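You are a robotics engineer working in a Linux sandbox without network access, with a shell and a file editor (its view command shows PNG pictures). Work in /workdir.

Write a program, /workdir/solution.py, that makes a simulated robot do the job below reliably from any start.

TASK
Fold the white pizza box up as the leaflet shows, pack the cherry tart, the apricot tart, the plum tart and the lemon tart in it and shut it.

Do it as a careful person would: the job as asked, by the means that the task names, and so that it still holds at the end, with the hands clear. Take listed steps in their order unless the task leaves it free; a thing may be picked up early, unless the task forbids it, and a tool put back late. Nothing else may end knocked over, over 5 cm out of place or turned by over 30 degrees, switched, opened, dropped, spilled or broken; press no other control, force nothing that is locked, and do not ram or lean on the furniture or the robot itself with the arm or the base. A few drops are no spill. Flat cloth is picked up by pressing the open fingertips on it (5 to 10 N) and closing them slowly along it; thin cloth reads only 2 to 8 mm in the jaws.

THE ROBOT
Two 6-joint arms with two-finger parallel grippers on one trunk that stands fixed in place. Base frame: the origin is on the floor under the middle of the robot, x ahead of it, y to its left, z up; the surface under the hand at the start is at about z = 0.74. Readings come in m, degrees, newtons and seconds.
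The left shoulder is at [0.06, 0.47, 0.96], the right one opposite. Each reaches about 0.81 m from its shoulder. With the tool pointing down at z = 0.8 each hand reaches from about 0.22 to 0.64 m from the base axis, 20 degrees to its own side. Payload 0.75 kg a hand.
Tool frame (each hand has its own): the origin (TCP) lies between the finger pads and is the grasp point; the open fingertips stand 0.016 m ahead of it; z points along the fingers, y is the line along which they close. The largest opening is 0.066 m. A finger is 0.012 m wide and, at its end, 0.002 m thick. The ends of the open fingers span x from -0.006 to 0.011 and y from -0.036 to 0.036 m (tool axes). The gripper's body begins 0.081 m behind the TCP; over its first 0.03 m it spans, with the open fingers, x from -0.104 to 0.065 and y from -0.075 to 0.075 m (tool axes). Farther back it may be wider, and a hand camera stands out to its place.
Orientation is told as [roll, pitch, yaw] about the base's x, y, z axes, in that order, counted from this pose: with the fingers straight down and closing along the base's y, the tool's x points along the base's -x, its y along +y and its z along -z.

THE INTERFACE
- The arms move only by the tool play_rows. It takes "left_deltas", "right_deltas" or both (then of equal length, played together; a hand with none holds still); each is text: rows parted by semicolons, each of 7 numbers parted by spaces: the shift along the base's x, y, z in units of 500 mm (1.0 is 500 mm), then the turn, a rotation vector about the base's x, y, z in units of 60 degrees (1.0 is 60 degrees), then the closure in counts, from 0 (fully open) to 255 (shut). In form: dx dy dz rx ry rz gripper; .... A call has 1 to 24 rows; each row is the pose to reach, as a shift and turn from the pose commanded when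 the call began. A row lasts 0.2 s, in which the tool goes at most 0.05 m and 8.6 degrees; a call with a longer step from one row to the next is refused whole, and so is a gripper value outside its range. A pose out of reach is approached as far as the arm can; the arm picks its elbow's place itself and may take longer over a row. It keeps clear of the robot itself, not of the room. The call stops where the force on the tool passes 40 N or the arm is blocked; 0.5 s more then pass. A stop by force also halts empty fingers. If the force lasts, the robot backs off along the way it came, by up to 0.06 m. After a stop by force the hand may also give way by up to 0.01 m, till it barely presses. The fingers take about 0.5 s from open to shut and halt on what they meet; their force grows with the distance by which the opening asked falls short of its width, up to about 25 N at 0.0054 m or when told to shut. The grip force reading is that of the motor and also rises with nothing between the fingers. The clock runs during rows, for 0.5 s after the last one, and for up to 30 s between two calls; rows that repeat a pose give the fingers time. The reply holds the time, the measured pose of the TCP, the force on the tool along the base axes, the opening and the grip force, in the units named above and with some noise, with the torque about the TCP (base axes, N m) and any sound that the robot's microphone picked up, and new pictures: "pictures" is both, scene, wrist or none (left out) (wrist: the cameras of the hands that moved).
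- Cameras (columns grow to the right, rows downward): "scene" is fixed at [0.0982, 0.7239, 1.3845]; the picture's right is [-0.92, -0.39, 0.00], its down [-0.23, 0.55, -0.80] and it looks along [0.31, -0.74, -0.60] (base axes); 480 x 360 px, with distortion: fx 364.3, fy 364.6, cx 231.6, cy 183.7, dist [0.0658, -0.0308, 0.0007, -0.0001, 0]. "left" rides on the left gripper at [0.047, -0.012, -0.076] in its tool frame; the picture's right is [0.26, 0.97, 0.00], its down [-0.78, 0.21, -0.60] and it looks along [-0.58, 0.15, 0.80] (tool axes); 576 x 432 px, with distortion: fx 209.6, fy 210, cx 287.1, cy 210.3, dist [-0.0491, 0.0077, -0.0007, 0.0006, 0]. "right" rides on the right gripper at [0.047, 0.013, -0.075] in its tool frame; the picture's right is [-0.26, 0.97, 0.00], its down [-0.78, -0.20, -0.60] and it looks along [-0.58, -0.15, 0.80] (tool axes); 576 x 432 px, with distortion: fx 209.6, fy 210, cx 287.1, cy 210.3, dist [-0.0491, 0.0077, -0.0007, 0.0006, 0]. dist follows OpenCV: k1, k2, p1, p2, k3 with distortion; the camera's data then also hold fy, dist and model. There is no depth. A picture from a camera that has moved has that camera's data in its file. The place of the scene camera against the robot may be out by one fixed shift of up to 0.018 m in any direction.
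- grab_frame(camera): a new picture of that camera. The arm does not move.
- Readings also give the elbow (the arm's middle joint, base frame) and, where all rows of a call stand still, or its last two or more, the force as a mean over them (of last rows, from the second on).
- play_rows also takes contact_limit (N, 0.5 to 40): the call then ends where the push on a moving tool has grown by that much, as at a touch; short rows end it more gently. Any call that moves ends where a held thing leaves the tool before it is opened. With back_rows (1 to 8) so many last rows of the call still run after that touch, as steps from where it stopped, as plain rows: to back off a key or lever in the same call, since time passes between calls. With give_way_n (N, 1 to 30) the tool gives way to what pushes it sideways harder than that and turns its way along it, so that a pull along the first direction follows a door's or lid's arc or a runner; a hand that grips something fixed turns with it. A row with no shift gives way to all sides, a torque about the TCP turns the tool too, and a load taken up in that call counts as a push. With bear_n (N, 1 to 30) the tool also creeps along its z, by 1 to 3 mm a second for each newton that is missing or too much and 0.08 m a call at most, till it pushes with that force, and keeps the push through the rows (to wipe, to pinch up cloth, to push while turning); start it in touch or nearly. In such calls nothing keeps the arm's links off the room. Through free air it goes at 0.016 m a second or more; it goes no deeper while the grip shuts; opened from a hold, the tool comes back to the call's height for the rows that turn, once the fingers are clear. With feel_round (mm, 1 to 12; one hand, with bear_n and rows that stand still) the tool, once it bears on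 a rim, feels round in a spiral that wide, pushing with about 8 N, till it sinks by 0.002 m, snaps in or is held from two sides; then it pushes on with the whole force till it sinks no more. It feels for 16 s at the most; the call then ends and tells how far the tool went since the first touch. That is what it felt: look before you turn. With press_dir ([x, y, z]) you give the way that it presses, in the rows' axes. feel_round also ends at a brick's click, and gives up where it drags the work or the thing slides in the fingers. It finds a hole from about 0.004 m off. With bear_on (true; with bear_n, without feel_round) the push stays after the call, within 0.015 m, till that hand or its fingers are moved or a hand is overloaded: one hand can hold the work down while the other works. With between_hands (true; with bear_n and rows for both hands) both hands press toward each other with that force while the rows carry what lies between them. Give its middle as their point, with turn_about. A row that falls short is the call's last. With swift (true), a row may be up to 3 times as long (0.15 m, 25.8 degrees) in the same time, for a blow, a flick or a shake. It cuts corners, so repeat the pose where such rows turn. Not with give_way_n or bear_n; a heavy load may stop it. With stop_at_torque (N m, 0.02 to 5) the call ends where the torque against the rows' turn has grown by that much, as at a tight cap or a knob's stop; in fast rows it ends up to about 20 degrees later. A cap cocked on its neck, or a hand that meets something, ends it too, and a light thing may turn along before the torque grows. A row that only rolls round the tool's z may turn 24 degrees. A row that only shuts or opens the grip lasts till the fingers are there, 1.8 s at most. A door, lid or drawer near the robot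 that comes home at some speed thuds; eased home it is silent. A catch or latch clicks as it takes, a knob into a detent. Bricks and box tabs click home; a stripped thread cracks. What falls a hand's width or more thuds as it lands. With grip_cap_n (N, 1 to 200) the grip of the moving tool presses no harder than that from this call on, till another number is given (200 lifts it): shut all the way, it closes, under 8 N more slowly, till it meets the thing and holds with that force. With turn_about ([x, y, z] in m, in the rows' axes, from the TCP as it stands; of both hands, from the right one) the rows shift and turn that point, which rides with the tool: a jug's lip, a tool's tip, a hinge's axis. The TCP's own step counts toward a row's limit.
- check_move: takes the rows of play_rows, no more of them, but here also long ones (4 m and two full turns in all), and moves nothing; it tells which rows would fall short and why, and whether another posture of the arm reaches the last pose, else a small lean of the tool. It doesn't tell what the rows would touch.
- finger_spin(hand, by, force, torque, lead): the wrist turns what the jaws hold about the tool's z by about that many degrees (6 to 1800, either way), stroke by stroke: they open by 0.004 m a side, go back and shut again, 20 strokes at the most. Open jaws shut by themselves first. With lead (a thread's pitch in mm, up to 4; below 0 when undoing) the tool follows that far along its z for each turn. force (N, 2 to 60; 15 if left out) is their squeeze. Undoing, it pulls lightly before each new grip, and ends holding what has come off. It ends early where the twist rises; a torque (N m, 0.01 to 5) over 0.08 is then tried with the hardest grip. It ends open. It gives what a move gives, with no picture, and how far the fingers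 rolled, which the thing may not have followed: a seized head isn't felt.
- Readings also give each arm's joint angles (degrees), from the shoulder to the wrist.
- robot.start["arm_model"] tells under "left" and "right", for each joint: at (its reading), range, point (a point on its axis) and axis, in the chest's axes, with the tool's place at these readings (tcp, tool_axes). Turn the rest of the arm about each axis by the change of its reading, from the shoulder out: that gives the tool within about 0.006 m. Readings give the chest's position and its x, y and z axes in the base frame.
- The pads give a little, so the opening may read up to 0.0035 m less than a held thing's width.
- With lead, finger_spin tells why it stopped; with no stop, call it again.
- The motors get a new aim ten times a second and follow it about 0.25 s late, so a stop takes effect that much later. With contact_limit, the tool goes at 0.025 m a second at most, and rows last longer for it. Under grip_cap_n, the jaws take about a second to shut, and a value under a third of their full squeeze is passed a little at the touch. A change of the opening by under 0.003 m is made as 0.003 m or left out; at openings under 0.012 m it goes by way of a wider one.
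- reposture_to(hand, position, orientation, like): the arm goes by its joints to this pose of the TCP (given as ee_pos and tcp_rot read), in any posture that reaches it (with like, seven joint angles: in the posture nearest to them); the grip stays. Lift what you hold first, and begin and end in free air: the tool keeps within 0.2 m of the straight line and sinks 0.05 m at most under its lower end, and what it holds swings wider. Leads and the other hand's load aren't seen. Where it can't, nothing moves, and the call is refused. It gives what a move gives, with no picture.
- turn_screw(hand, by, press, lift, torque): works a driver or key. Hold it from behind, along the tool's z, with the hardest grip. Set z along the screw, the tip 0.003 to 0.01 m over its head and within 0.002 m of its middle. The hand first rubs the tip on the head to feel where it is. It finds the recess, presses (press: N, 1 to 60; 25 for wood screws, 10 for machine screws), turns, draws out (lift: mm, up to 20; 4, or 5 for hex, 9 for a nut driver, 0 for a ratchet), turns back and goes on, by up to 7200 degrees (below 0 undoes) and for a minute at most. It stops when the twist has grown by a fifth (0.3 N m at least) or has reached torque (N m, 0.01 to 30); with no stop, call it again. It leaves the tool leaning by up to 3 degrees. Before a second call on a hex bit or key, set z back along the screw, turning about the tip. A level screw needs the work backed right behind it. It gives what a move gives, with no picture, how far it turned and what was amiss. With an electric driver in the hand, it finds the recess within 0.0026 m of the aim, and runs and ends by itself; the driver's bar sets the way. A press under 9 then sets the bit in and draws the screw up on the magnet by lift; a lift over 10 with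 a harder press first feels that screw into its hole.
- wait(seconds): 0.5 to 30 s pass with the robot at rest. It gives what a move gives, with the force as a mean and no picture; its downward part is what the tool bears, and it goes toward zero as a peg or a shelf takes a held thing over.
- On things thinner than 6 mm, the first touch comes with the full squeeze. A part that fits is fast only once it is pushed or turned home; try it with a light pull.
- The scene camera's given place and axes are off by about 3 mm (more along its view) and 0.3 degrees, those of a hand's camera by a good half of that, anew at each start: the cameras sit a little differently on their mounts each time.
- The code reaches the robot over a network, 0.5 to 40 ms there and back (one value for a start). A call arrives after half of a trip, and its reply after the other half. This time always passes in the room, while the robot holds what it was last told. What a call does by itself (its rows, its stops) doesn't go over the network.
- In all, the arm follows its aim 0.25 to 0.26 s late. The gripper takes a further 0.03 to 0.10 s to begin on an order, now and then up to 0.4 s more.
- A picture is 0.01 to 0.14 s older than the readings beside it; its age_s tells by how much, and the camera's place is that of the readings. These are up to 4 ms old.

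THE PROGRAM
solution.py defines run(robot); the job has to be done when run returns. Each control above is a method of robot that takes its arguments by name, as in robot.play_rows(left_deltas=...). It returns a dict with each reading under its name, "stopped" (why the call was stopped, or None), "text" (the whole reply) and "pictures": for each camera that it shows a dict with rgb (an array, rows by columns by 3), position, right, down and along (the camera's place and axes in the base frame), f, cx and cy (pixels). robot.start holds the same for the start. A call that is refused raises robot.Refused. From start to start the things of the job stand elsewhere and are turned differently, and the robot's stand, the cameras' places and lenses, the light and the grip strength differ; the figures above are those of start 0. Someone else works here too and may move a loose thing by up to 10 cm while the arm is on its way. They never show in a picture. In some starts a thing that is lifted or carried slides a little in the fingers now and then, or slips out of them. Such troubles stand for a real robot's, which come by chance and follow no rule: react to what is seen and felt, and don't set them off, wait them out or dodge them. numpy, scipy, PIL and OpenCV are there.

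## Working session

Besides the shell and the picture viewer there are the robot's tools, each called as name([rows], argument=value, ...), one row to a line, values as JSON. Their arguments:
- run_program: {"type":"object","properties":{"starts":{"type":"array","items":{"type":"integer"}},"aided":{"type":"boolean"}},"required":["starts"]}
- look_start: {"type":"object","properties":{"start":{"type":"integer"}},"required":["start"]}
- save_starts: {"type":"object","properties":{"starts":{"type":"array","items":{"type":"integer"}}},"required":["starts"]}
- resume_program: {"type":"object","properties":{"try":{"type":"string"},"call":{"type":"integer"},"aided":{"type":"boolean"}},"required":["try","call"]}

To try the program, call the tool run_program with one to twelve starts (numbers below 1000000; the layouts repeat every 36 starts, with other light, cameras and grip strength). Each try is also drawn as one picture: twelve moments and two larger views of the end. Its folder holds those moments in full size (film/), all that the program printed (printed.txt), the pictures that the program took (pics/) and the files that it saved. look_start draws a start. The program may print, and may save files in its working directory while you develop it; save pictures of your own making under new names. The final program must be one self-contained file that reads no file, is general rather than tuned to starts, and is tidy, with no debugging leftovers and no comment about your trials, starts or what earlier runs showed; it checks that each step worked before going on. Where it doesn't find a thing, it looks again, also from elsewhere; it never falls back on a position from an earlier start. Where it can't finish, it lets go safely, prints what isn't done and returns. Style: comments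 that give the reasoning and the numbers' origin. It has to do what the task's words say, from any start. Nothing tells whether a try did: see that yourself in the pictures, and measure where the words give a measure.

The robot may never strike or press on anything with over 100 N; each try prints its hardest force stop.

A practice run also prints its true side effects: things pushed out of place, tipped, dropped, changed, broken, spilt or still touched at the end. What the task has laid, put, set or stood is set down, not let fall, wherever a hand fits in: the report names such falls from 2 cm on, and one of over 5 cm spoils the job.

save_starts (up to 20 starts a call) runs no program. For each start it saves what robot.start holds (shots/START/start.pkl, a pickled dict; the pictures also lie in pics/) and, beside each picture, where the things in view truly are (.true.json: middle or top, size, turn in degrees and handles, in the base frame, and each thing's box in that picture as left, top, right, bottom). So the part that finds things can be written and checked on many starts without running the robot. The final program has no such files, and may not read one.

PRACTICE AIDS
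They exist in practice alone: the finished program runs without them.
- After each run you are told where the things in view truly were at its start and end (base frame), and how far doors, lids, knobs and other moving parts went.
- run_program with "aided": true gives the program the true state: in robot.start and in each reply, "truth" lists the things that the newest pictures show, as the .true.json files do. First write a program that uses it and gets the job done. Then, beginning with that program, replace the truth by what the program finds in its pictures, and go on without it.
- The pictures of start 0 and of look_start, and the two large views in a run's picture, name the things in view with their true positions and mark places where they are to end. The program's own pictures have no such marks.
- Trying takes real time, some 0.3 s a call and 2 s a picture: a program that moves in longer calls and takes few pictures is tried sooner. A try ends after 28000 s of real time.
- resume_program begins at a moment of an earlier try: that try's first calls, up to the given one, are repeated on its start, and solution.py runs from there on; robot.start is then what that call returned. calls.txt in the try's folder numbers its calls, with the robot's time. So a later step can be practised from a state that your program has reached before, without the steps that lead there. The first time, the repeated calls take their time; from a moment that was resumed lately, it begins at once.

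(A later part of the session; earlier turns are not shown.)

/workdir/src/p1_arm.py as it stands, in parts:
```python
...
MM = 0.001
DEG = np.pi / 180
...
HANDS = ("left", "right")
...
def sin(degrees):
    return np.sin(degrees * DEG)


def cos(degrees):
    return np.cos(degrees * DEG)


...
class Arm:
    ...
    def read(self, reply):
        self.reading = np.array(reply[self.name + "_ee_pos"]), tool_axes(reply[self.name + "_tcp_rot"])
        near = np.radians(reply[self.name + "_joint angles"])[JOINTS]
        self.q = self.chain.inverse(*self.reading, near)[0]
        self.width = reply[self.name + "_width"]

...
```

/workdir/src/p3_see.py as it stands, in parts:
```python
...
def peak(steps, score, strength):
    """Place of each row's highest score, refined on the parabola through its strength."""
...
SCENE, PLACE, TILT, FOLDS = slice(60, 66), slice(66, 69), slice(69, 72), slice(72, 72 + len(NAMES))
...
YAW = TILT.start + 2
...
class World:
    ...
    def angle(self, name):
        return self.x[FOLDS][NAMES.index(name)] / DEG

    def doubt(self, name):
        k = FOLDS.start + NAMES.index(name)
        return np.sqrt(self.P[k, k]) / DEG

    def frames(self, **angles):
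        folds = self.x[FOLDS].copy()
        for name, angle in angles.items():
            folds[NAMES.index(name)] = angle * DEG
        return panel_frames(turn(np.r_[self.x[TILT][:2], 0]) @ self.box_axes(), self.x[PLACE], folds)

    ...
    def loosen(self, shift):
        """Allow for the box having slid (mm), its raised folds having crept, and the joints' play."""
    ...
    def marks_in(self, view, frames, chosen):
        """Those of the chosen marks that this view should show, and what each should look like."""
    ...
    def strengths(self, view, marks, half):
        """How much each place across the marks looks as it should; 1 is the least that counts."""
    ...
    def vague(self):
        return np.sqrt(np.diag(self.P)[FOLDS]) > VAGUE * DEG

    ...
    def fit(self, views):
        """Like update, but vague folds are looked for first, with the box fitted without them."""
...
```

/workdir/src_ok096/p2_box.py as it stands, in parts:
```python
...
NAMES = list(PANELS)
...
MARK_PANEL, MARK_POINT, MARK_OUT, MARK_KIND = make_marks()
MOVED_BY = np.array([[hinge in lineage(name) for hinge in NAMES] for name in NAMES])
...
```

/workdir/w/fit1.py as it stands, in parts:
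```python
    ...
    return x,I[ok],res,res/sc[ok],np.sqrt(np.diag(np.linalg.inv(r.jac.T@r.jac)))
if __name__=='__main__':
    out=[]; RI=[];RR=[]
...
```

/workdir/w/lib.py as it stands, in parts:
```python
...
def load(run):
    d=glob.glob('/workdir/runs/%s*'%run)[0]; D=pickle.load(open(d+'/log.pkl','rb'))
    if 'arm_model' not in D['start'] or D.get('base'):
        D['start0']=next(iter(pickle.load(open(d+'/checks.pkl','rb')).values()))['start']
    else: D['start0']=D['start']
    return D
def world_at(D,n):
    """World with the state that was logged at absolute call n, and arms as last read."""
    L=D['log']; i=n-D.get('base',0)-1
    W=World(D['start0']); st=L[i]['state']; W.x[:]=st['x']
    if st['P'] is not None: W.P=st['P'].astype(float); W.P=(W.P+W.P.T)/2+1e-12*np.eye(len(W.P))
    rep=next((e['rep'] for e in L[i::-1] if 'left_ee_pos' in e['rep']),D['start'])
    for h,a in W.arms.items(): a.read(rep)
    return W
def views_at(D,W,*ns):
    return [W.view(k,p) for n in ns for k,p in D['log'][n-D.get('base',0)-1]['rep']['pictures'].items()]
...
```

```bash
cd /workdir && cat src/z_dbg.py src/p2_box.py
```

```text
# ======== development only ========
import sys, pickle, time, traceback, os, glob, json, copy
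np.set_printoptions(precision=1, suppress=True, linewidth=220)
CFG = json.load(open('/workdir/cfg.json'))
TRUE = {'front': 'front wall', 'top': 'wall top', 'inner': 'inner wall', 'back': 'back wall', 'lid': 'lid', 'flap': 'lid flap'}
def true_name(n, sense):
    if n in TRUE: return 'white pizza box ' + TRUE[n]
    lr = 'right' if (n[-1] == '+') == (sense > 0) else 'left'
    return 'white pizza box %s %s' % (lr, n[:-1].replace('wing', 'lid wing'))
def short(n): return n.replace('front ear', 'fe').replace('back ear', 'be')
class Proxy:
    def __init__(s, robot):
        s._r = robot; s.start = robot.start; s.Refused = robot.Refused; s.log = []; s.truth = {}; s.job = None; s.base = 0; s.pics = 0
        s.time = robot.start.get('time', 0); s.last = robot.start; s.seen(robot.start)
    def seen(s, rep):
        s.fresh = set()
        for t in rep.get('truth') or []:
            s.truth[t['name']] = t; s.fresh.add(t['name'])
    def n(s): return s.base + len(s.log)
    def __getattr__(s, name):
        def call(**kw):
            where = [f.name for f in traceback.extract_stack()[:-1] if f.name not in ('move', 'play', 'call', 'arrive', 'guide', 'views', '<listcomp>', 'prepared', 'attempt', 'run', '<lambda>', 'dbg_observe')][-2:]
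            try: rep = getattr(s._r, name)(**kw)
            except Exception as e:
                s.log.append({'name': name, 'args': kw, 'rep': {}, 'refused': str(e), 'tag': where[-1]}); print('REFUSED', name, str(e)[:300]); raise
            s.log.append({'name': name, 'args': kw, 'rep': rep, 'tag': '/'.join(where)})
            W = s.job.world
            s.log[-1]['state'] = dict(x=W.x.copy(), P=W.P.astype(np.float32) if rep.get('pictures') else None, level={h: s.job.hands[h].level for h in HANDS}, goal={h: a.goal.copy() for h, a in W.arms.items()})
            if rep.get('pictures'): s.seen(rep); s.pics += 1
            if 'left_ee_pos' in rep: s.last = rep
            if rep.get('stopped'): print(s.n(), 'STOPPED', where, rep['stopped'][:110])
            for line in rep.get('text', '').split('\n'):
                if 'heard' in line.lower() or 'reach' in line: print(s.n(), 'TEXT', where, line[:200])
            if name == 'play_rows' and where[-1] in CFG.get('peek', []):
                cam = 'right' if 'right_deltas' in kw else 'left'
                pic = s._r.grab_frame(camera=cam); s.log.append({'name': 'grab_frame', 'args': {}, 'rep': pic, 'tag': 'peek', 'state': s.log[-1]['state']}); s.seen(pic)
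                print(s.n() - 1, 'peek', where[-1], 'w%.1f f%.1f' % (rep[cam + '_width'] / MM, rep[cam + '_finger_force']), ' '.join('%s=%.0f' % (short(n), a) for n, a in true_angles(s).items() if true_name(n, W.sense) in s.fresh and a > 3))
            return rep
        return call
def true_angles(P):
    return {n: P.truth[true_name(n, P.job.world.sense)]['now'] for n in NAMES[1:] if true_name(n, P.job.world.sense) in P.truth}
def state_text(P, before):
    W = P.job.world; b = P.truth.get('white pizza box'); A = true_angles(P); txt = 'box %.0f %.0f %.1f' % (*W.x[PLACE][:2] / MM, W.x[YAW] / DEG)
    if b: txt += ' err %.1f %.1f %.1f' % (*(W.x[PLACE][:2] - b['centre'][:2]) / MM, (W.x[YAW] / DEG - b['yaw'] + 180) % 360 - 180)
    for k, n in enumerate(NAMES[1:], 1):
        if before[k] > 3.5 or n in A and abs(A[n] - W.angle(n)) > 4:
            txt += ' %s=%.1f~%.0f' % (short(n), W.angle(n), W.doubt(n)) + ('(%s%.1f)' % ('' if true_name(n, W.sense) in P.fresh else '?', A[n]) if n in A else '')
    return txt
_fit = World.fit
def dbg_fit(self, views):
    before = np.sqrt(np.diag(self.P)[FOLDS]) / DEG; q = _fit(self, views); P = PROXY
    print(P.n(), ' ', P.log[-1]['tag'] if P.log else '', ''.join(v.arm.name[0] if v.arm else 's' for v in views), 'q%.2f' % q, state_text(P, before), 'play %.2f' % max(np.abs(a.errors[PLAY]).max() / DEG for a in self.arms.values()))
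    return q
World.fit = dbg_fit
_sight = World.sight_fingertips
def dbg_sight(self, view):
    e = view.arm.errors[EYE_SHIFT].copy(); ok = _sight(self, view); print('   tips', view.arm.name, ok, e / MM, '->', view.arm.errors[EYE_SHIFT] / MM); return ok
World.sight_fingertips = dbg_sight
def run(robot):
    global PROXY
    sys.stdout = open('out.txt', 'w', buffering=1); t0 = time.time()
    P = PROXY = Proxy(robot); checks = {}; first = 0
    if 'arm_model' not in robot.start or robot.start.get('time', 0) > 0:
        run_dir, first = CFG['resume']
        c = pickle.load(open(glob.glob('/workdir/runs/%s*/checks.pkl' % run_dir)[0], 'rb'))[first]
        P.start = c['start']; job = Job(P); P.base = c['call']; P.truth = {**c['truth'], **P.truth}
        job.world.x[:], job.world.P = c['x'], c['P']
        for k in ('tarts', 'clicks', 'packed'): setattr(job, k, c[k])
        for h, hand in job.hands.items():
            hand.level, hand.bias = c['hands'][h][:2]; hand.pin = c['hands'][h][2] if len(c['hands'][h]) > 2 else round(-c['arms'][h]['push'][2])
            for k, v in c['arms'][h].items(): setattr(hand.arm, k, v)
        start = c['start']
    else:
        job = Job(P); start = {k: v for k, v in robot.start.items() if k != 'pictures'}
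    P.job = job
    try:
        for k, (what, step) in enumerate(job.steps()):
            if k < first: continue
            checks[k] = copy.deepcopy(dict(call=P.n(), start=start, x=job.world.x, P=job.world.P, tarts=job.tarts, clicks=job.clicks, packed=job.packed, truth=P.truth,
                hands={h: (v.level, v.bias, v.pin) for h, v in job.hands.items()}, arms={h: {f: getattr(a, f) for f in ('goal', 'sent', 'way', 'trim', 'opening', 'push', 'q', 'reading', 'width')} for h, a in job.world.arms.items()}))
            print('== STEP', k, what, 'call', P.n(), 't%.0f' % P.last.get('time', 0), 'real %.0f' % (time.time() - t0), 'level %.1f %.1f' % tuple(h.level for h in job.hands.values()))
            if k >= CFG['until']: break
            if not job.attempt(what, step, CFG['tries']): print('GAVE UP'); break
        else:
            print('DONE', P.n(), 'pics', P.pics, 'real %.0f' % (time.time() - t0), {short(n): round(a) for n, a in true_angles(P).items()}); job.finish()
    except Exception: print(traceback.format_exc())
    finally:
        pickle.dump({'start': robot.start, 'log': P.log, 'base': P.base}, open('log.pkl', 'wb')); pickle.dump(checks, open('checks.pkl', 'wb'))


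# ---------------------------------------------------------------------------------------------
# The box. Its frame lies in the middle of the floor, half way through the card, with y toward
# the lid. All figures are millimetres measured on the flat blank; "+" and "-" name the two
# halves along x.

CARD = 2.8 * MM
SIDES = (-1, 1)


def strip(half, y0, y1):
    return [(-half, y0), (half, y0), (half, y1), (-half, y1)]


def make_panels():
    """name -> (parent, point on the hinge, hinge axis, convex outline)."""
    panels = {
        "floor": (None, (0, 0), (1, 0), strip(91.5, -96.6, 96.6)),
        "front": ("floor", (0, -96.6), (-1, 0), strip(91.5, -144.6, -96.6)),
        "top": ("front", (0, -144.6), (-1, 0), strip(88.5, -151.4, -144.6)),
        "inner": ("top", (0, -151.4), (-1, 0), [(-87, -199), (87, -199), (88.4, -151.4), (-88.4, -151.4)]),
        "back": ("floor", (0, 96.6), (1, 0), strip(91.5, 96.6, 144.6)),
        "lid": ("back", (0, 144.6), (1, 0), strip(86.9, 144.6, 327.4)),
        "flap": ("lid", (0, 327.4), (1, 0), [(-82, 327.4), (82, 327.4), (72, 367), (-72, 367)]),
    }
    for s in SIDES:
        def mirrored(points):
            return [(s * x, y) for x, y in points][::s]
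        side = named("side", s)
        panels[side] = ("floor", (s * 91.5, 0), (0, -s), mirrored(
            [(91.5, -93.2), (139.5, -93.2), (139.5, 93.2), (91.5, 93.2)]))
        panels[named("front ear", s)] = (side, (0, -93.2), (-1, 0), mirrored(
            [(94, -153.6), (129.5, -153.6), (137.8, -132), (137.8, -93.2), (94, -93.2)]))
        panels[named("back ear", s)] = (side, (0, 93.2), (1, 0), mirrored(
            [(94, 93.2), (138, 93.2), (138, 127), (128.6, 148), (94, 148)]))
        panels[named("wing", s)] = ("lid", (s * 86.9, 0), (0, -s), mirrored(
            [(86.9, 149), (99, 153), (112, 166.5), (127, 193.5), (127, 304.3), (86.9, 321)]))
    return {name: (parent, np.r_[point, 0] * MM, np.r_[axis, 0.0], np.array(outline) * MM)
            for name, (parent, point, axis, outline) in panels.items()}


def named(part, s):
    return part + ("+" if s > 0 else "-")


PANELS = make_panels()
NAMES = list(PANELS)


def lineage(name):
    return [] if name == "floor" else lineage(PANELS[name][0]) + [name]


def panel_frames(R, origin, angles):
    """name -> (R, t) that carries a point of the flat blank to its place; angles by NAMES."""
    frames = {"floor": (R, origin)}
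    for name, angle in zip(NAMES[1:], angles[1:]):
        parent, point, axis, _ = PANELS[name]
        Rp, tp = frames[parent]
        Rc = Rp @ turn(axis * angle)
        frames[name] = Rc, tp + Rp @ point - Rc @ point
    return frames


def outline_edges(outline):
    """Start, direction, outward normal and length of each edge of an anticlockwise outline."""
    step = np.roll(outline, -1, 0) - outline
    length = np.linalg.norm(step, axis=1)
    along = step / length[:, None]
    return outline, along, along[:, ::-1] * [1, -1], length


EDGES = {name: outline_edges(PANELS[name][3]) for name in NAMES}


def on_hinge(name, point):
    _, origin, axis, _ = PANELS[name]
    return name != "floor" and abs(np.cross(axis, np.r_[point, 0] - origin)[2]) < 0.1 * MM


def make_marks():
    """Points along the lines that show in a picture: (panel, point, outward normal, kind)."""
    marks = []
    for k, name in enumerate(NAMES[1:], 1):
        children = [c for c in NAMES if PANELS[c][0] == name]
        for start, along, out, length in zip(*EDGES[name]):
            middle = start + along * length / 2
            if length < 15 * MM or any(on_hinge(c, middle) for c in children):
                continue
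            kind = HINGE if on_hinge(name, middle) else CUT if "lid" in lineage(name) and abs(out[0]) < 0.7 else FLUTED
            for t in np.linspace(4 * MM, length - 4 * MM, max(2, int(length / (5.5 * MM)))):
                point = start + along * t
                if name == "inner" and out[1] < -0.9:       # two tabs stand out by 3 mm
                    if min(abs(abs(point[0]) - x * MM) for x in (33.5, 67.5)) < 3 * MM:
                        continue
                    point = point + out * 3 * MM * (33.5 * MM < abs(point[0]) < 67.5 * MM)
                marks.append((k, *point, 0, *out, 0, kind))
    for x in np.arange(38, 66, 4.5):                        # the two slots in the floor
        marks += [(0, s * x * MM, -89.8 * MM, 0, 0, 1, 0, SLOT) for s in SIDES]
    marks = np.array(marks)
    return marks[:, 0].astype(int), marks[:, 1:4], marks[:, 4:7], marks[:, 7].astype(int)


# Most cuts lay the flutes bare, a brown band; those across the lid look white.
CUT, FLUTED, HINGE, SLOT = range(4)
MARK_PANEL, MARK_POINT, MARK_OUT, MARK_KIND = make_marks()
MOVED_BY = np.array([[hinge in lineage(name) for hinge in NAMES] for name in NAMES])


def first_hit(frames, eye, points):
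    """Panel that the ray from eye through each point meets first (-1: none), and how far off."""
    rays = points - eye
    rays = rays / np.linalg.norm(rays, axis=1)[:, None]
    which, reach = np.full(len(rays), -1), np.full(len(rays), np.inf)
    for k, name in enumerate(NAMES):
        R, t = frames[name]
        origin, local = R.T @ (eye - t), rays @ R
        far = -origin[2] / np.where(np.abs(local[:, 2]) < 1e-6, 1e-6, local[:, 2])
        start, _, out, _ = EDGES[name]
        outside = ((origin[:2] + far[:, None] * local[:, :2]) @ out.T - (start * out).sum(1)).max(1)
        hit = (far > 0) & (far < reach) & (outside < 0)
        which[hit], reach[hit] = k, far[hit]
    return which, reach
```

```bash
cd /workdir && cat w/miss.py w/lib.py && cat runs/100*/out.txt | head -60; nproc
```

```text
exec(open('/workdir/w/lib.py').read())
# miss.py RUN scale cols call[@statecall] ... : due marks found (green) or missed (red); others blue/cyan
D=load(sys.argv[1]); sc=float(sys.argv[2]); cols=int(sys.argv[3]); ims=[]
for a in sys.argv[4:]:
    n,_,m=a.partition('@'); n=int(n); W=world_at(D,n); W.x[:]=D['log'][int(m or n+1)-D['base']-1]['state']['x']
    for v in views_at(D,W,n):
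        im=(255*(np.clip(v.rgb,0,255)/255)**0.75).astype(np.uint8)[:,:,::-1]; im=cv2.resize(im,None,fx=sc,fy=sc,interpolation=cv2.INTER_CUBIC)
        M=W.marks_in(v,W.frames(),np.ones(len(MARK_PANEL),bool)); steps,st,us=W.strengths(v,M,3); ok=st[:,np.abs(steps)<2].max(1)>1; us=us[:,len(steps)//2]
        for p,o,d,u in zip(M['pixels'],ok,M['due'],us):
            if u: cv2.circle(im,tuple(np.round((p+0.5)*sc-0.5).astype(int)),2 if d else 1,((0,200,0) if o else (0,0,255)) if d else ((255,255,0) if o else (255,0,0)),-1)
        cv2.putText(im,'%s %.0f/%.0f'%(a,(ok*M['due']*us*M['weight']).sum(),(M['due']*us*M['weight']).sum()),(4,18),0,0.6,(0,255,255),1); ims.append(cv2.resize(im,(int(576*sc),int(432*sc))))
while len(ims)%cols: ims.append(ims[0]*0)
cv2.imwrite('/workdir/w/a.png',np.vstack([np.hstack(ims[i:i+cols]) for i in range(0,len(ims),cols)]))
import glob,pickle,json,time,sys
src=''.join(open(f).read() for f in sorted(glob.glob('/workdir/src/p[1-6]_*.py')))
exec(compile(src,'parts','exec'))
np.set_printoptions(precision=2, suppress=True, linewidth=200)
def shot(s):
    S=pickle.load(open(f'/workdir/shots/{s}/start.pkl','rb')); T={}
    for f in glob.glob(f'/workdir/shots/{s}/pics/*.true.json'):
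        for t in json.load(open(f))['things']: T[t['name']]=t
    return S,T
def load(run):
    d=glob.glob('/workdir/runs/%s*'%run)[0]; D=pickle.load(open(d+'/log.pkl','rb'))
    if 'arm_model' not in D['start'] or D.get('base'):
        D['start0']=next(iter(pickle.load(open(d+'/checks.pkl','rb')).values()))['start']
    else: D['start0']=D['start']
    return D
def world_at(D,n):
    """World with the state that was logged at absolute call n, and arms as last read."""
    L=D['log']; i=n-D.get('base',0)-1
    W=World(D['start0']); st=L[i]['state']; W.x[:]=st['x']
    if st['P'] is not None: W.P=st['P'].astype(float); W.P=(W.P+W.P.T)/2+1e-12*np.eye(len(W.P))
    rep=next((e['rep'] for e in L[i::-1] if 'left_ee_pos' in e['rep']),D['start'])
    for h,a in W.arms.items(): a.read(rep)
    return W
def views_at(D,W,*ns):
    return [W.view(k,p) for n in ns for k,p in D['log'][n-D.get('base',0)-1]['rep']['pictures'].items()]
def draw(W,v,sc=2,frames=None):
    im=(255*(np.clip(v.rgb,0,255)/255)**0.75).astype(np.uint8)[:,:,::-1]; im=cv2.resize(im,None,fx=sc,fy=sc,interpolation=cv2.INTER_CUBIC)
    m=W.marks_in(v,frames or W.frames(),np.ones(len(MARK_PANEL),bool))
    for p,c,b,s in zip(m['pixels'],m['clear'],m['band'],m['sure']):
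        cv2.circle(im,tuple(np.round((p+0.5)*sc-0.5).astype(int)),1,(0,255,0) if c else (0,128,255) if b else (255,0,255) if s else (255,128,0),-1)
    return im
== STEP 7 folding and locking the front wall call 249 t398 real 0 level 0.0 1.2
254   measure/observe rr q0.64 box 405 -40 -7.5 err 0.2 6.6 -0.5 play 0.11
269   measure/observe rr q0.63 box 405 -40 -7.5 err 0.4 6.5 -0.5 inner=12.2~1(13.0) play 0.11
274   crease_top/observe r q0.39 box 406 -39 -7.5 err 1.0 6.9 -0.5 play 0.18
274   crease_top/observe r q0.35 box 406 -39 -7.5 err 1.3 7.2 -0.5 play 0.19
287   fold_front/observe lr q0.21 box 405 -41 -7.0 err 0.1 5.2 0.0 front=17.3~1(23.6) top=77.3~4(57.6) inner=12.2~6(10.8) play 0.11
287   fold_front/observe lr q0.44 box 403 -41 -6.7 err -1.8 4.7 0.3 front=15.9~1(23.6) top=75.6~3(57.6) inner=11.9~6(10.8) play 0.17
289 peek roll_over w66.0 f0.0 front=24 top=58 inner=11 side-=73 fe-=75 be-=74 side+=71 fe+=75 be+=73
291 peek roll_over w66.0 f0.0 front=24 top=58 inner=11 side-=73 fe-=75 be-=74 side+=71 fe+=75 be+=73
293 peek roll_over w66.0 f0.1 front=24 top=58 inner=11 side-=73 fe-=75 be-=74 side+=71 fe+=75 be+=73
295 peek roll_over w66.0 f0.0 front=59 top=58 inner=11 side-=72 fe-=77 be-=74 side+=71 fe+=77 be+=73
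297 peek roll_over w66.0 f0.0 front=70 top=57 inner=11 side-=72 fe-=82 be-=74 side+=71 fe+=82 be+=73
299 peek roll_over w66.0 f0.1 front=76 top=53 inner=11 side-=72 fe-=87 be-=74 side+=71 fe+=88 be+=73
301 peek roll_over w47.7 f0.4 front=79 top=53 inner=14 side-=73 fe-=93 be-=74 side+=72 fe+=94 be+=73
303 peek roll_over w48.0 f1.7 front=83 top=62 inner=19 side-=77 fe-=106 be-=74 side+=76 fe+=107 be+=73
305 peek roll_over w43.1 f1.0 front=86 top=79 inner=24 side-=91 fe-=114 be-=74 side+=91 fe+=116 be+=73
307 peek roll_over w46.2 f0.9 front=83 top=57 inner=17 side-=81 fe-=90 be-=74 side+=81 fe+=90 be+=73
309 peek roll_over w43.4 f1.1 front=83 top=87 inner=27 side-=90 fe-=89 be-=74 side+=90 fe+=89 be+=73
311 peek roll_over w37.8 f1.5 front=87 top=90 inner=44 side-=90 fe-=89 be-=74 side+=90 fe+=89 be+=73
313 peek roll_over w34.1 f1.6 front=88 top=91 inner=48 side-=90 fe-=90 be-=74 side+=89 fe+=90 be+=73
315 peek roll_over w31.9 f1.5 front=88 top=96 inner=55 side-=90 fe-=90 be-=74 side+=90 fe+=90 be+=73
317 peek roll_over w31.9 f1.7 front=88 top=97 inner=54 side-=90 fe-=90 be-=74 side+=90 fe+=90 be+=73
319 peek roll_over w30.1 f3.0 front=88 top=96 inner=56 side-=90 fe-=90 be-=74 side+=90 fe+=90 be+=73
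321 peek roll_over w8.1 f30.6 front=90 top=72 inner=108 side-=88 fe-=90 be-=74 side+=88 fe+=90 be+=73
323 peek lock w8.7 f13.7 front=90 top=72 inner=108 side-=88 fe-=90 be-=74 side+=88 fe+=90 be+=73
325 peek lock w9.0 f6.7 front=90 top=72 inner=108 side-=88 fe-=90 be-=74 side+=88 fe+=90 be+=73
327 peek lock w9.0 f6.8 front=90 top=72 inner=108 side-=88 fe-=90 be-=74 side+=88 fe+=90 be+=73
329 peek lock w9.0 f3.6 front=90 top=73 inner=107 side-=88 fe-=90 be-=74 side+=88 fe+=90 be+=73
331 TEXT ['fold_front', 'lock'] heard: click, click
331 peek lock w9.3 f3.8 front=90 top=81 inner=100 side-=89 fe-=90 be-=74 side+=89 fe+=90 be+=73
333 peek lock w24.2 f0.0 front=90 top=80 inner=99 side-=89 fe-=90 be-=74 side+=89 fe+=90 be+=73
338   press_home/observe r q0.58 box 404 -40 -7.2 err -2.2 5.8 -0.2 front=88.4~0(89.5) top=79.8~4(80.4) inner=100.0~4(98.6) play 0.08
== STEP 8 folding the lid's wings call 341 t519 real 106 level 0.0 1.1
2
```

```bash
cd /workdir && cat > w/t1.py <<'E'
exec(open('/workdir/w/lib.py').read())
D=load('100'); W=world_at(D,274); V=views_at(D,W,274); W.loosen(0.5); q=W.fit(V); print(q)
v=V[0]; fr=W.frames(); chosen=~MOVED_BY[MARK_PANEL][:,W.vague()].any(1)
M=W.marks_in(v,fr,chosen); steps,st,us=W.strengths(v,M,3)
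near=np.exp(-0.5*(steps/1.8)**2)*(np.abs(steps)<3)
off,ok=peak(steps,np.sqrt(np.maximum(st,0))*(st>1)*near,st)
for i in np.nonzero(M['due']*us[:,len(steps)//2])[0]:
    print(NAMES[M['panel'][i]],'band' if M['band'][i] else 'clear' if M['clear'][i] else 'slot',M['pixels'][i].round(),'w%.1f'%M['weight'][i],ok[i],'%.1f'%off[i],st[i].round(0)[::2])
E
python3 w/t1.py | head -70
```

```text
0.39411990586062057
inner band [212.   5.] w1.0 True -0.2 [1. 3. 4. 4. 3. 2. 1.]
inner band [219.  38.] w1.0 False -0.2 [ 1.  3.  4.  4.  3.  2. -0.]
inner band [224.  53.] w1.0 False -0.2 [ 1.  3.  4.  5.  4.  2. -0.]
inner band [230.  68.] w1.0 False -0.2 [ 2.  3.  4.  4.  3.  1. -1.]
inner band [234.  81.] w1.0 False -0.2 [ 1.  3.  4.  4.  3.  1. -1.]
inner band [239.  94.] w1.0 True -0.1 [1. 2. 3. 4. 3. 2. 0.]
inner band [250. 116.] w1.0 True -0.2 [ 1.  2.  3.  4.  3.  1. -0.]
inner band [254. 127.] w1.0 True 0.0 [0. 2. 3. 4. 3. 2. 0.]
inner band [258. 137.] w1.0 True -0.1 [ 0.  2.  3.  4.  3.  2. -0.]
inner band [261. 146.] w1.0 True 0.1 [0. 2. 3. 4. 3. 2. 0.]
inner band [264. 156.] w1.0 True 0.1 [ 0.  2.  3.  3.  3.  2. -0.]
inner band [267. 164.] w1.0 False 0.2 [-0.  1.  3.  4.  4.  3.  1.]
inner band [270. 173.] w1.0 True 0.2 [-0.  1.  3.  4.  3.  2.  0.]
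inner band [273. 181.] w1.0 False 0.2 [-0.  1.  3.  4.  4.  2.  1.]
inner band [276. 188.] w1.0 False 0.2 [-0.  1.  3.  4.  4.  3.  1.]
inner band [278. 196.] w1.0 False 0.2 [-0.  1.  3.  4.  3.  2.  1.]
inner band [281. 202.] w1.0 False 0.2 [-0.  1.  3.  4.  3.  2.  0.]
inner band [283. 218.] w0.9 True 0.2 [0. 1. 2. 3. 3. 2. 0.]
inner band [286. 224.] w0.9 True 0.2 [0. 1. 2. 3. 3. 2. 0.]
inner band [288. 230.] w0.9 False 0.2 [-0.  1.  2.  3.  3.  2.  0.]
inner band [290. 236.] w0.8 True 0.2 [-0.  1.  2.  3.  2.  1.  0.]
inner band [292. 241.] w0.8 True -0.0 [ 0.  1.  2.  2.  2.  1. -0.]
inner band [296. 248.] w0.7 True -0.2 [ 0.  1.  2.  2.  1.  1. -0.]
inner band [298. 253.] w0.7 False -0.2 [ 0.  1.  2.  2.  1.  1. -0.]
inner band [300. 257.] w0.7 False -0.8 [ 1.  1.  1.  1.  1.  0. -0.]
inner clear [304. 257.] w0.8 True 0.1 [-2. -1.  1.  2.  2.  1.  0.]
inner clear [306. 252.] w0.7 True -0.0 [0. 1. 3. 4. 3. 1. 0.]
inner clear [308. 247.] w0.7 True 0.1 [1. 2. 3. 3. 3. 1. 0.]
inner clear [310. 242.] w0.7 True 0.1 [1. 1. 3. 3. 3. 1. 0.]
inner clear [312. 238.] w0.7 True 0.2 [0. 1. 2. 3. 3. 2. 0.]
inner clear [314. 234.] w0.6 True 0.2 [0. 1. 2. 3. 3. 1. 0.]
inner clear [315. 229.] w0.6 True 0.2 [0. 1. 2. 3. 3. 1. 0.]
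inner clear [317. 225.] w0.6 True 0.0 [1. 1. 3. 3. 3. 1. 0.]
flap clear [412.  88.] w0.2 False -0.8 [0. 1. 2. 1. 1. 0. 0.]
flap clear [413.  87.] w0.2 False -0.8 [-0.  1.  1.  1.  0.  0.  0.]
flap clear [418.  25.] w0.5 False -0.8 [ 1.  2.  3.  2.  0. -0. -0.]
flap clear [418.  22.] w0.5 False -0.8 [ 1.  2.  3.  2.  0. -0. -0.]
flap clear [419.  19.] w0.5 False -0.8 [-0.  1.  2.  2.  1. -0. -0.]
back ear- clear [422.  15.] w0.8 False -2.8 [-0. -0. -0. -0. -0. -0. -0.]
back ear- clear [426.  12.] w0.8 False -2.8 [-0. -0. -0. -0. -0.  0.  0.]
back ear- clear [431.   5.] w0.8 False -2.8 [-0. -0. -0. -0. -0.  0.  1.]
back ear+ clear [421.  99.] w0.6 False -2.2 [-0. -0.  0.  0.  1.  1.  0.]
back ear+ clear [417.  99.] w0.6 False 1.2 [-0.  0.  0.  1.  1.  1.  1.]
back ear+ clear [414.  98.] w0.6 False 1.2 [-0. -0.  0.  1.  1.  1.  1.]
back ear+ clear [410.  97.] w0.5 False -2.2 [-0. -0. -0.  0.  0.  0.  0.]
wing+ clear [411.  96.] w0.4 False -2.2 [0. 1. 1. 1. 1. 1. 1.]
wing+ clear [411.  94.] w0.4 False -0.8 [1. 1. 2. 1. 1. 1. 1.]
floor slot [325.  59.] w1.0 False -0.2 [ 1.  3.  4.  4.  2.  0. -1.]
floor slot [324.  53.] w1.0 False -0.2 [ 1.  3.  4.  4.  3.  0. -1.]
floor slot [323.  46.] w1.0 False -0.2 [ 1.  3.  5.  5.  3.  0. -1.]
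floor slot [322.  39.] w1.0 False -0.2 [ 1.  3.  5.  4.  3.  1. -1.]
floor slot [321.  32.] w1.0 True -0.7 [ 1.  4.  5.  4.  3.  0. -2.]
floor slot [320.  25.] w1.0 False -0.2 [ 1.  3.  5.  5.  3.  0. -2.]
floor slot [319.  18.] w1.0 False -0.2 [ 1.  4.  5.  5.  3.  1. -1.]
```

```bash
cd /workdir && cat > w/reg.py <<'E'
exec(open('/workdir/w/lib.py').read())
# reg.py RUN... : refit every logged observation; q of the right fit and of fits begun far off
TRUE = {'front': 'front wall', 'top': 'wall top', 'inner': 'inner wall', 'back': 'back wall', 'lid': 'lid', 'flap': 'lid flap'}
def true_name(n, sense):
    if n in TRUE: return 'white pizza box ' + TRUE[n]
    lr = 'right' if (n[-1] == '+') == (sense > 0) else 'left'
    return 'white pizza box %s %s' % (lr, n[:-1].replace('wing', 'lid wing'))
def groups(D):
    L=D['log']; b=D.get('base',0); out=[]; i=0
    while i<len(L):
        if L[i]['name']=='grab_frame' and L[i]['tag'].endswith('observe'):
            j=i
            while j+1<len(L) and L[j+1]['name']=='grab_frame' and L[j+1]['tag']==L[i]['tag']: j+=1
            g=list(range(b+i+1,b+j+2))
            if L[i]['tag'].startswith('measure'):
                k=max(k for k in range(i) if L[k]['name']=='grab_frame' and L[k]['tag']!='peek'); g=[b+k+1]+g
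            out.append(g); i=j
        i+=1
    return out
def gviews(D,W,g):
    V=[]
    for n in g:
        W2=world_at(D,n)
        for h in HANDS: W.arms[h].q=W2.arms[h].q; W.arms[h].reading=W2.arms[h].reading; W.arms[h].width=W2.arms[h].width
        V+=views_at(D,W,n)
    return V
def truth_at(D,n):
    T={}
    for e in D['log'][:n-D.get('base',0)]:
        for t in e['rep'].get('truth') or []: T[t['name']]=t
    return T
if __name__=='__main__':
  rng=np.random.default_rng(0)
  for run in sys.argv[1:]:
    D=load(run)
    for g in groups(D):
        W=world_at(D,g[-1]); V=gviews(D,W,g); x,P=W.x.copy(),W.P.copy(); T=truth_at(D,g[-1])
        vag=[n for n in NAMES[1:] if W.doubt(n)>3.5]
        W.loosen(4); q=W.fit(V); b=T.get('white pizza box')
        txt='%s %d %-22s q%.2f'%(run[:3],g[-1],D['log'][g[-1]-D.get('base',0)-1]['tag'][:-8],q)
        if b: txt+=' e %5.1f %5.1f %4.1f'%(*(W.x[PLACE][:2]-b['centre'][:2])/MM,(W.x[YAW]/DEG-b['yaw']+180)%360-180)
        ang=' '.join('%s=%.0f~%.0f(%.0f)'%(n,W.angle(n),W.doubt(n),T[true_name(n,W.sense)]['now']) for n in vag if true_name(n,W.sense) in T)
        x1=W.x.copy(); bad=[]
        for k in range(2):
            W.x[:],W.P=x,P.copy(); a=rng.uniform(0,6.3); W.x[PLACE][:2]+=rng.uniform(0.015,0.04)*np.array([np.cos(a),np.sin(a)]); W.x[YAW]+=rng.normal()*4*DEG
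            W.loosen(12); q2=W.fit(V); bad.append('%.2f@%.0f'%(q2,np.linalg.norm(W.x[PLACE]-x1[PLACE])/MM))
        print(txt,'|',' '.join(bad),'|',ang,flush=True)
E
cp -r src src_ctx12; (time python3 w/reg.py 097_start8 100 > w/reg_old_a.txt) 2>&1 | grep real & (python3 w/reg.py 096 > w/reg_old_b.txt); wait; cat w/reg_old_a.txt | cut -c1-150
```

```text
real	2m22.956s
097 7 calibrate              q0.75 e   0.6   5.9  0.2 | 0.75@0 0.75@0 | 
097 10 calibrate              q0.75 e   0.9   6.1  0.0 | 0.69@0 0.73@0 | 
097 30 centre                 q0.83 e  -0.2   6.8  0.0 | 0.78@1 0.84@1 | 
097 37 centre                 q0.79 e  -0.8   7.5  0.5 | 0.81@1 0.79@2 | 
097 42 centre                 q0.68 e  -0.4   8.0  0.5 | 0.68@1 0.76@1 | 
097 49 centre                 q0.76 e  -1.7   7.2  0.2 | 0.73@1 0.74@2 | 
097 55 measure                q0.48 e  -2.1   8.0  0.1 | 0.12@48 0.53@3 | 
097 70 measure                q0.61 e  -2.2   7.6  0.5 | 0.59@0 0.06@36 | side+=23~1(23)
097 85 measure                q0.57 e  -1.8   8.0  0.3 | 0.05@34 0.21@18 | side+=37~1(38)
097 100 measure                q0.66 e  -1.7   6.7  0.4 | 0.50@2 0.49@0 | side+=68~1(68)
097 110 measure                q0.60 e  -1.8   7.5  0.4 | 0.59@0 0.62@0 | side+=77~0(77)
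097 116 measure                q0.67 e  -3.7   6.1  0.6 | 0.25@21 0.04@41 | 
097 125 measure                q0.65 e  -3.4   6.4  0.7 | 0.02@31 0.05@33 | 
097 137 measure                q0.68 e  -4.4   5.8  0.7 | 0.53@1 0.67@1 | side-=1~1(0)
097 149 measure                q0.69 e  -4.3   5.9  0.0 | 0.42@14 0.26@23 | side-=0~1(0)
097 161 measure                q0.69 e  -4.3   6.4  0.0 | 0.10@47 0.58@1 | side-=0~1(0)
097 176 measure                q0.69 e  -3.7   5.9  0.8 | 0.05@6 0.43@8 | side-=21~1(23)
097 191 measure                q0.70 e  -3.8   6.6  0.4 | 0.63@0 0.64@0 | side-=38~1(39)
097 203 measure                q0.52 e  -3.4   6.9  0.0 | 0.46@0 0.50@0 | side-=67~0(68)
097 213 measure                q0.53 e  -3.1   6.3  1.0 | 0.56@0 0.50@1 | side-=75~0(77)
097 222 fold_ears              q0.69 e  -1.2   4.6 -0.6 | 0.51@2 0.67@3 | 
097 226 swing_ear              q0.54 e  -2.9   4.3 -1.0 | 0.54@0 0.44@1 | back ear-=74~1(74)
097 230 swing_ear              q0.77 e  -0.7   4.0 -0.5 | 0.74@2 0.08@24 | back ear+=73~1(73)
097 240 fold_ears              q0.54 e  -0.8   5.6 -0.4 | 0.49@4 0.56@2 | 
097 244 swing_ear              q0.48 e   1.0   5.6 -0.6 | 0.02@32 0.52@0 | front ear-=76~1(75)
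097 248 swing_ear              q0.49 e   2.2   6.1 -0.6 | 0.49@1 0.16@41 | front ear+=76~1(75)
097 254 measure                q0.58 e   0.5   7.2 -0.5 | 0.66@0 0.61@3 | 
097 269 measure                q0.62 e   0.9   7.0 -0.4 | 0.64@0 0.53@0 | inner=10~1(12)
097 284 measure                q0.60 e   0.8   7.3 -0.4 | 0.10@34 0.14@35 | inner=18~1(21)
097 289 crease_top             q0.49 e   2.2   9.0 -0.2 | 0.00@30 0.13@22 | 
097 311 crease_top             q0.50 e   1.1   9.3 -0.0 | 0.02@23 0.25@4 | 
097 324 fold_front             q0.59 e   0.8   3.8 -0.5 | 0.67@3 0.83@1 | front=14~1(24) top=83~3(53) inner=12~6(17)
100 254 measure                q0.64 e   0.2   6.6 -0.5 | 0.63@2 0.10@42 | 
100 269 measure                q0.63 e   0.4   6.5 -0.5 | 0.60@1 0.55@0 | inner=12~1(13)
100 274 crease_top             q0.32 e   2.1   7.6 -0.6 | 0.51@3 0.29@3 | 
100 287 fold_front             q0.21 e   0.1   5.2  0.0 | 0.03@31 0.12@18 | front=17~1(24) top=77~4(58) inner=12~6(11)
100 338 press_home             q0.58 e  -2.2   5.8 -0.2 | 0.58@1 0.55@9 | front=88~0(90) top=80~4(80) inner=100~4(99)
```

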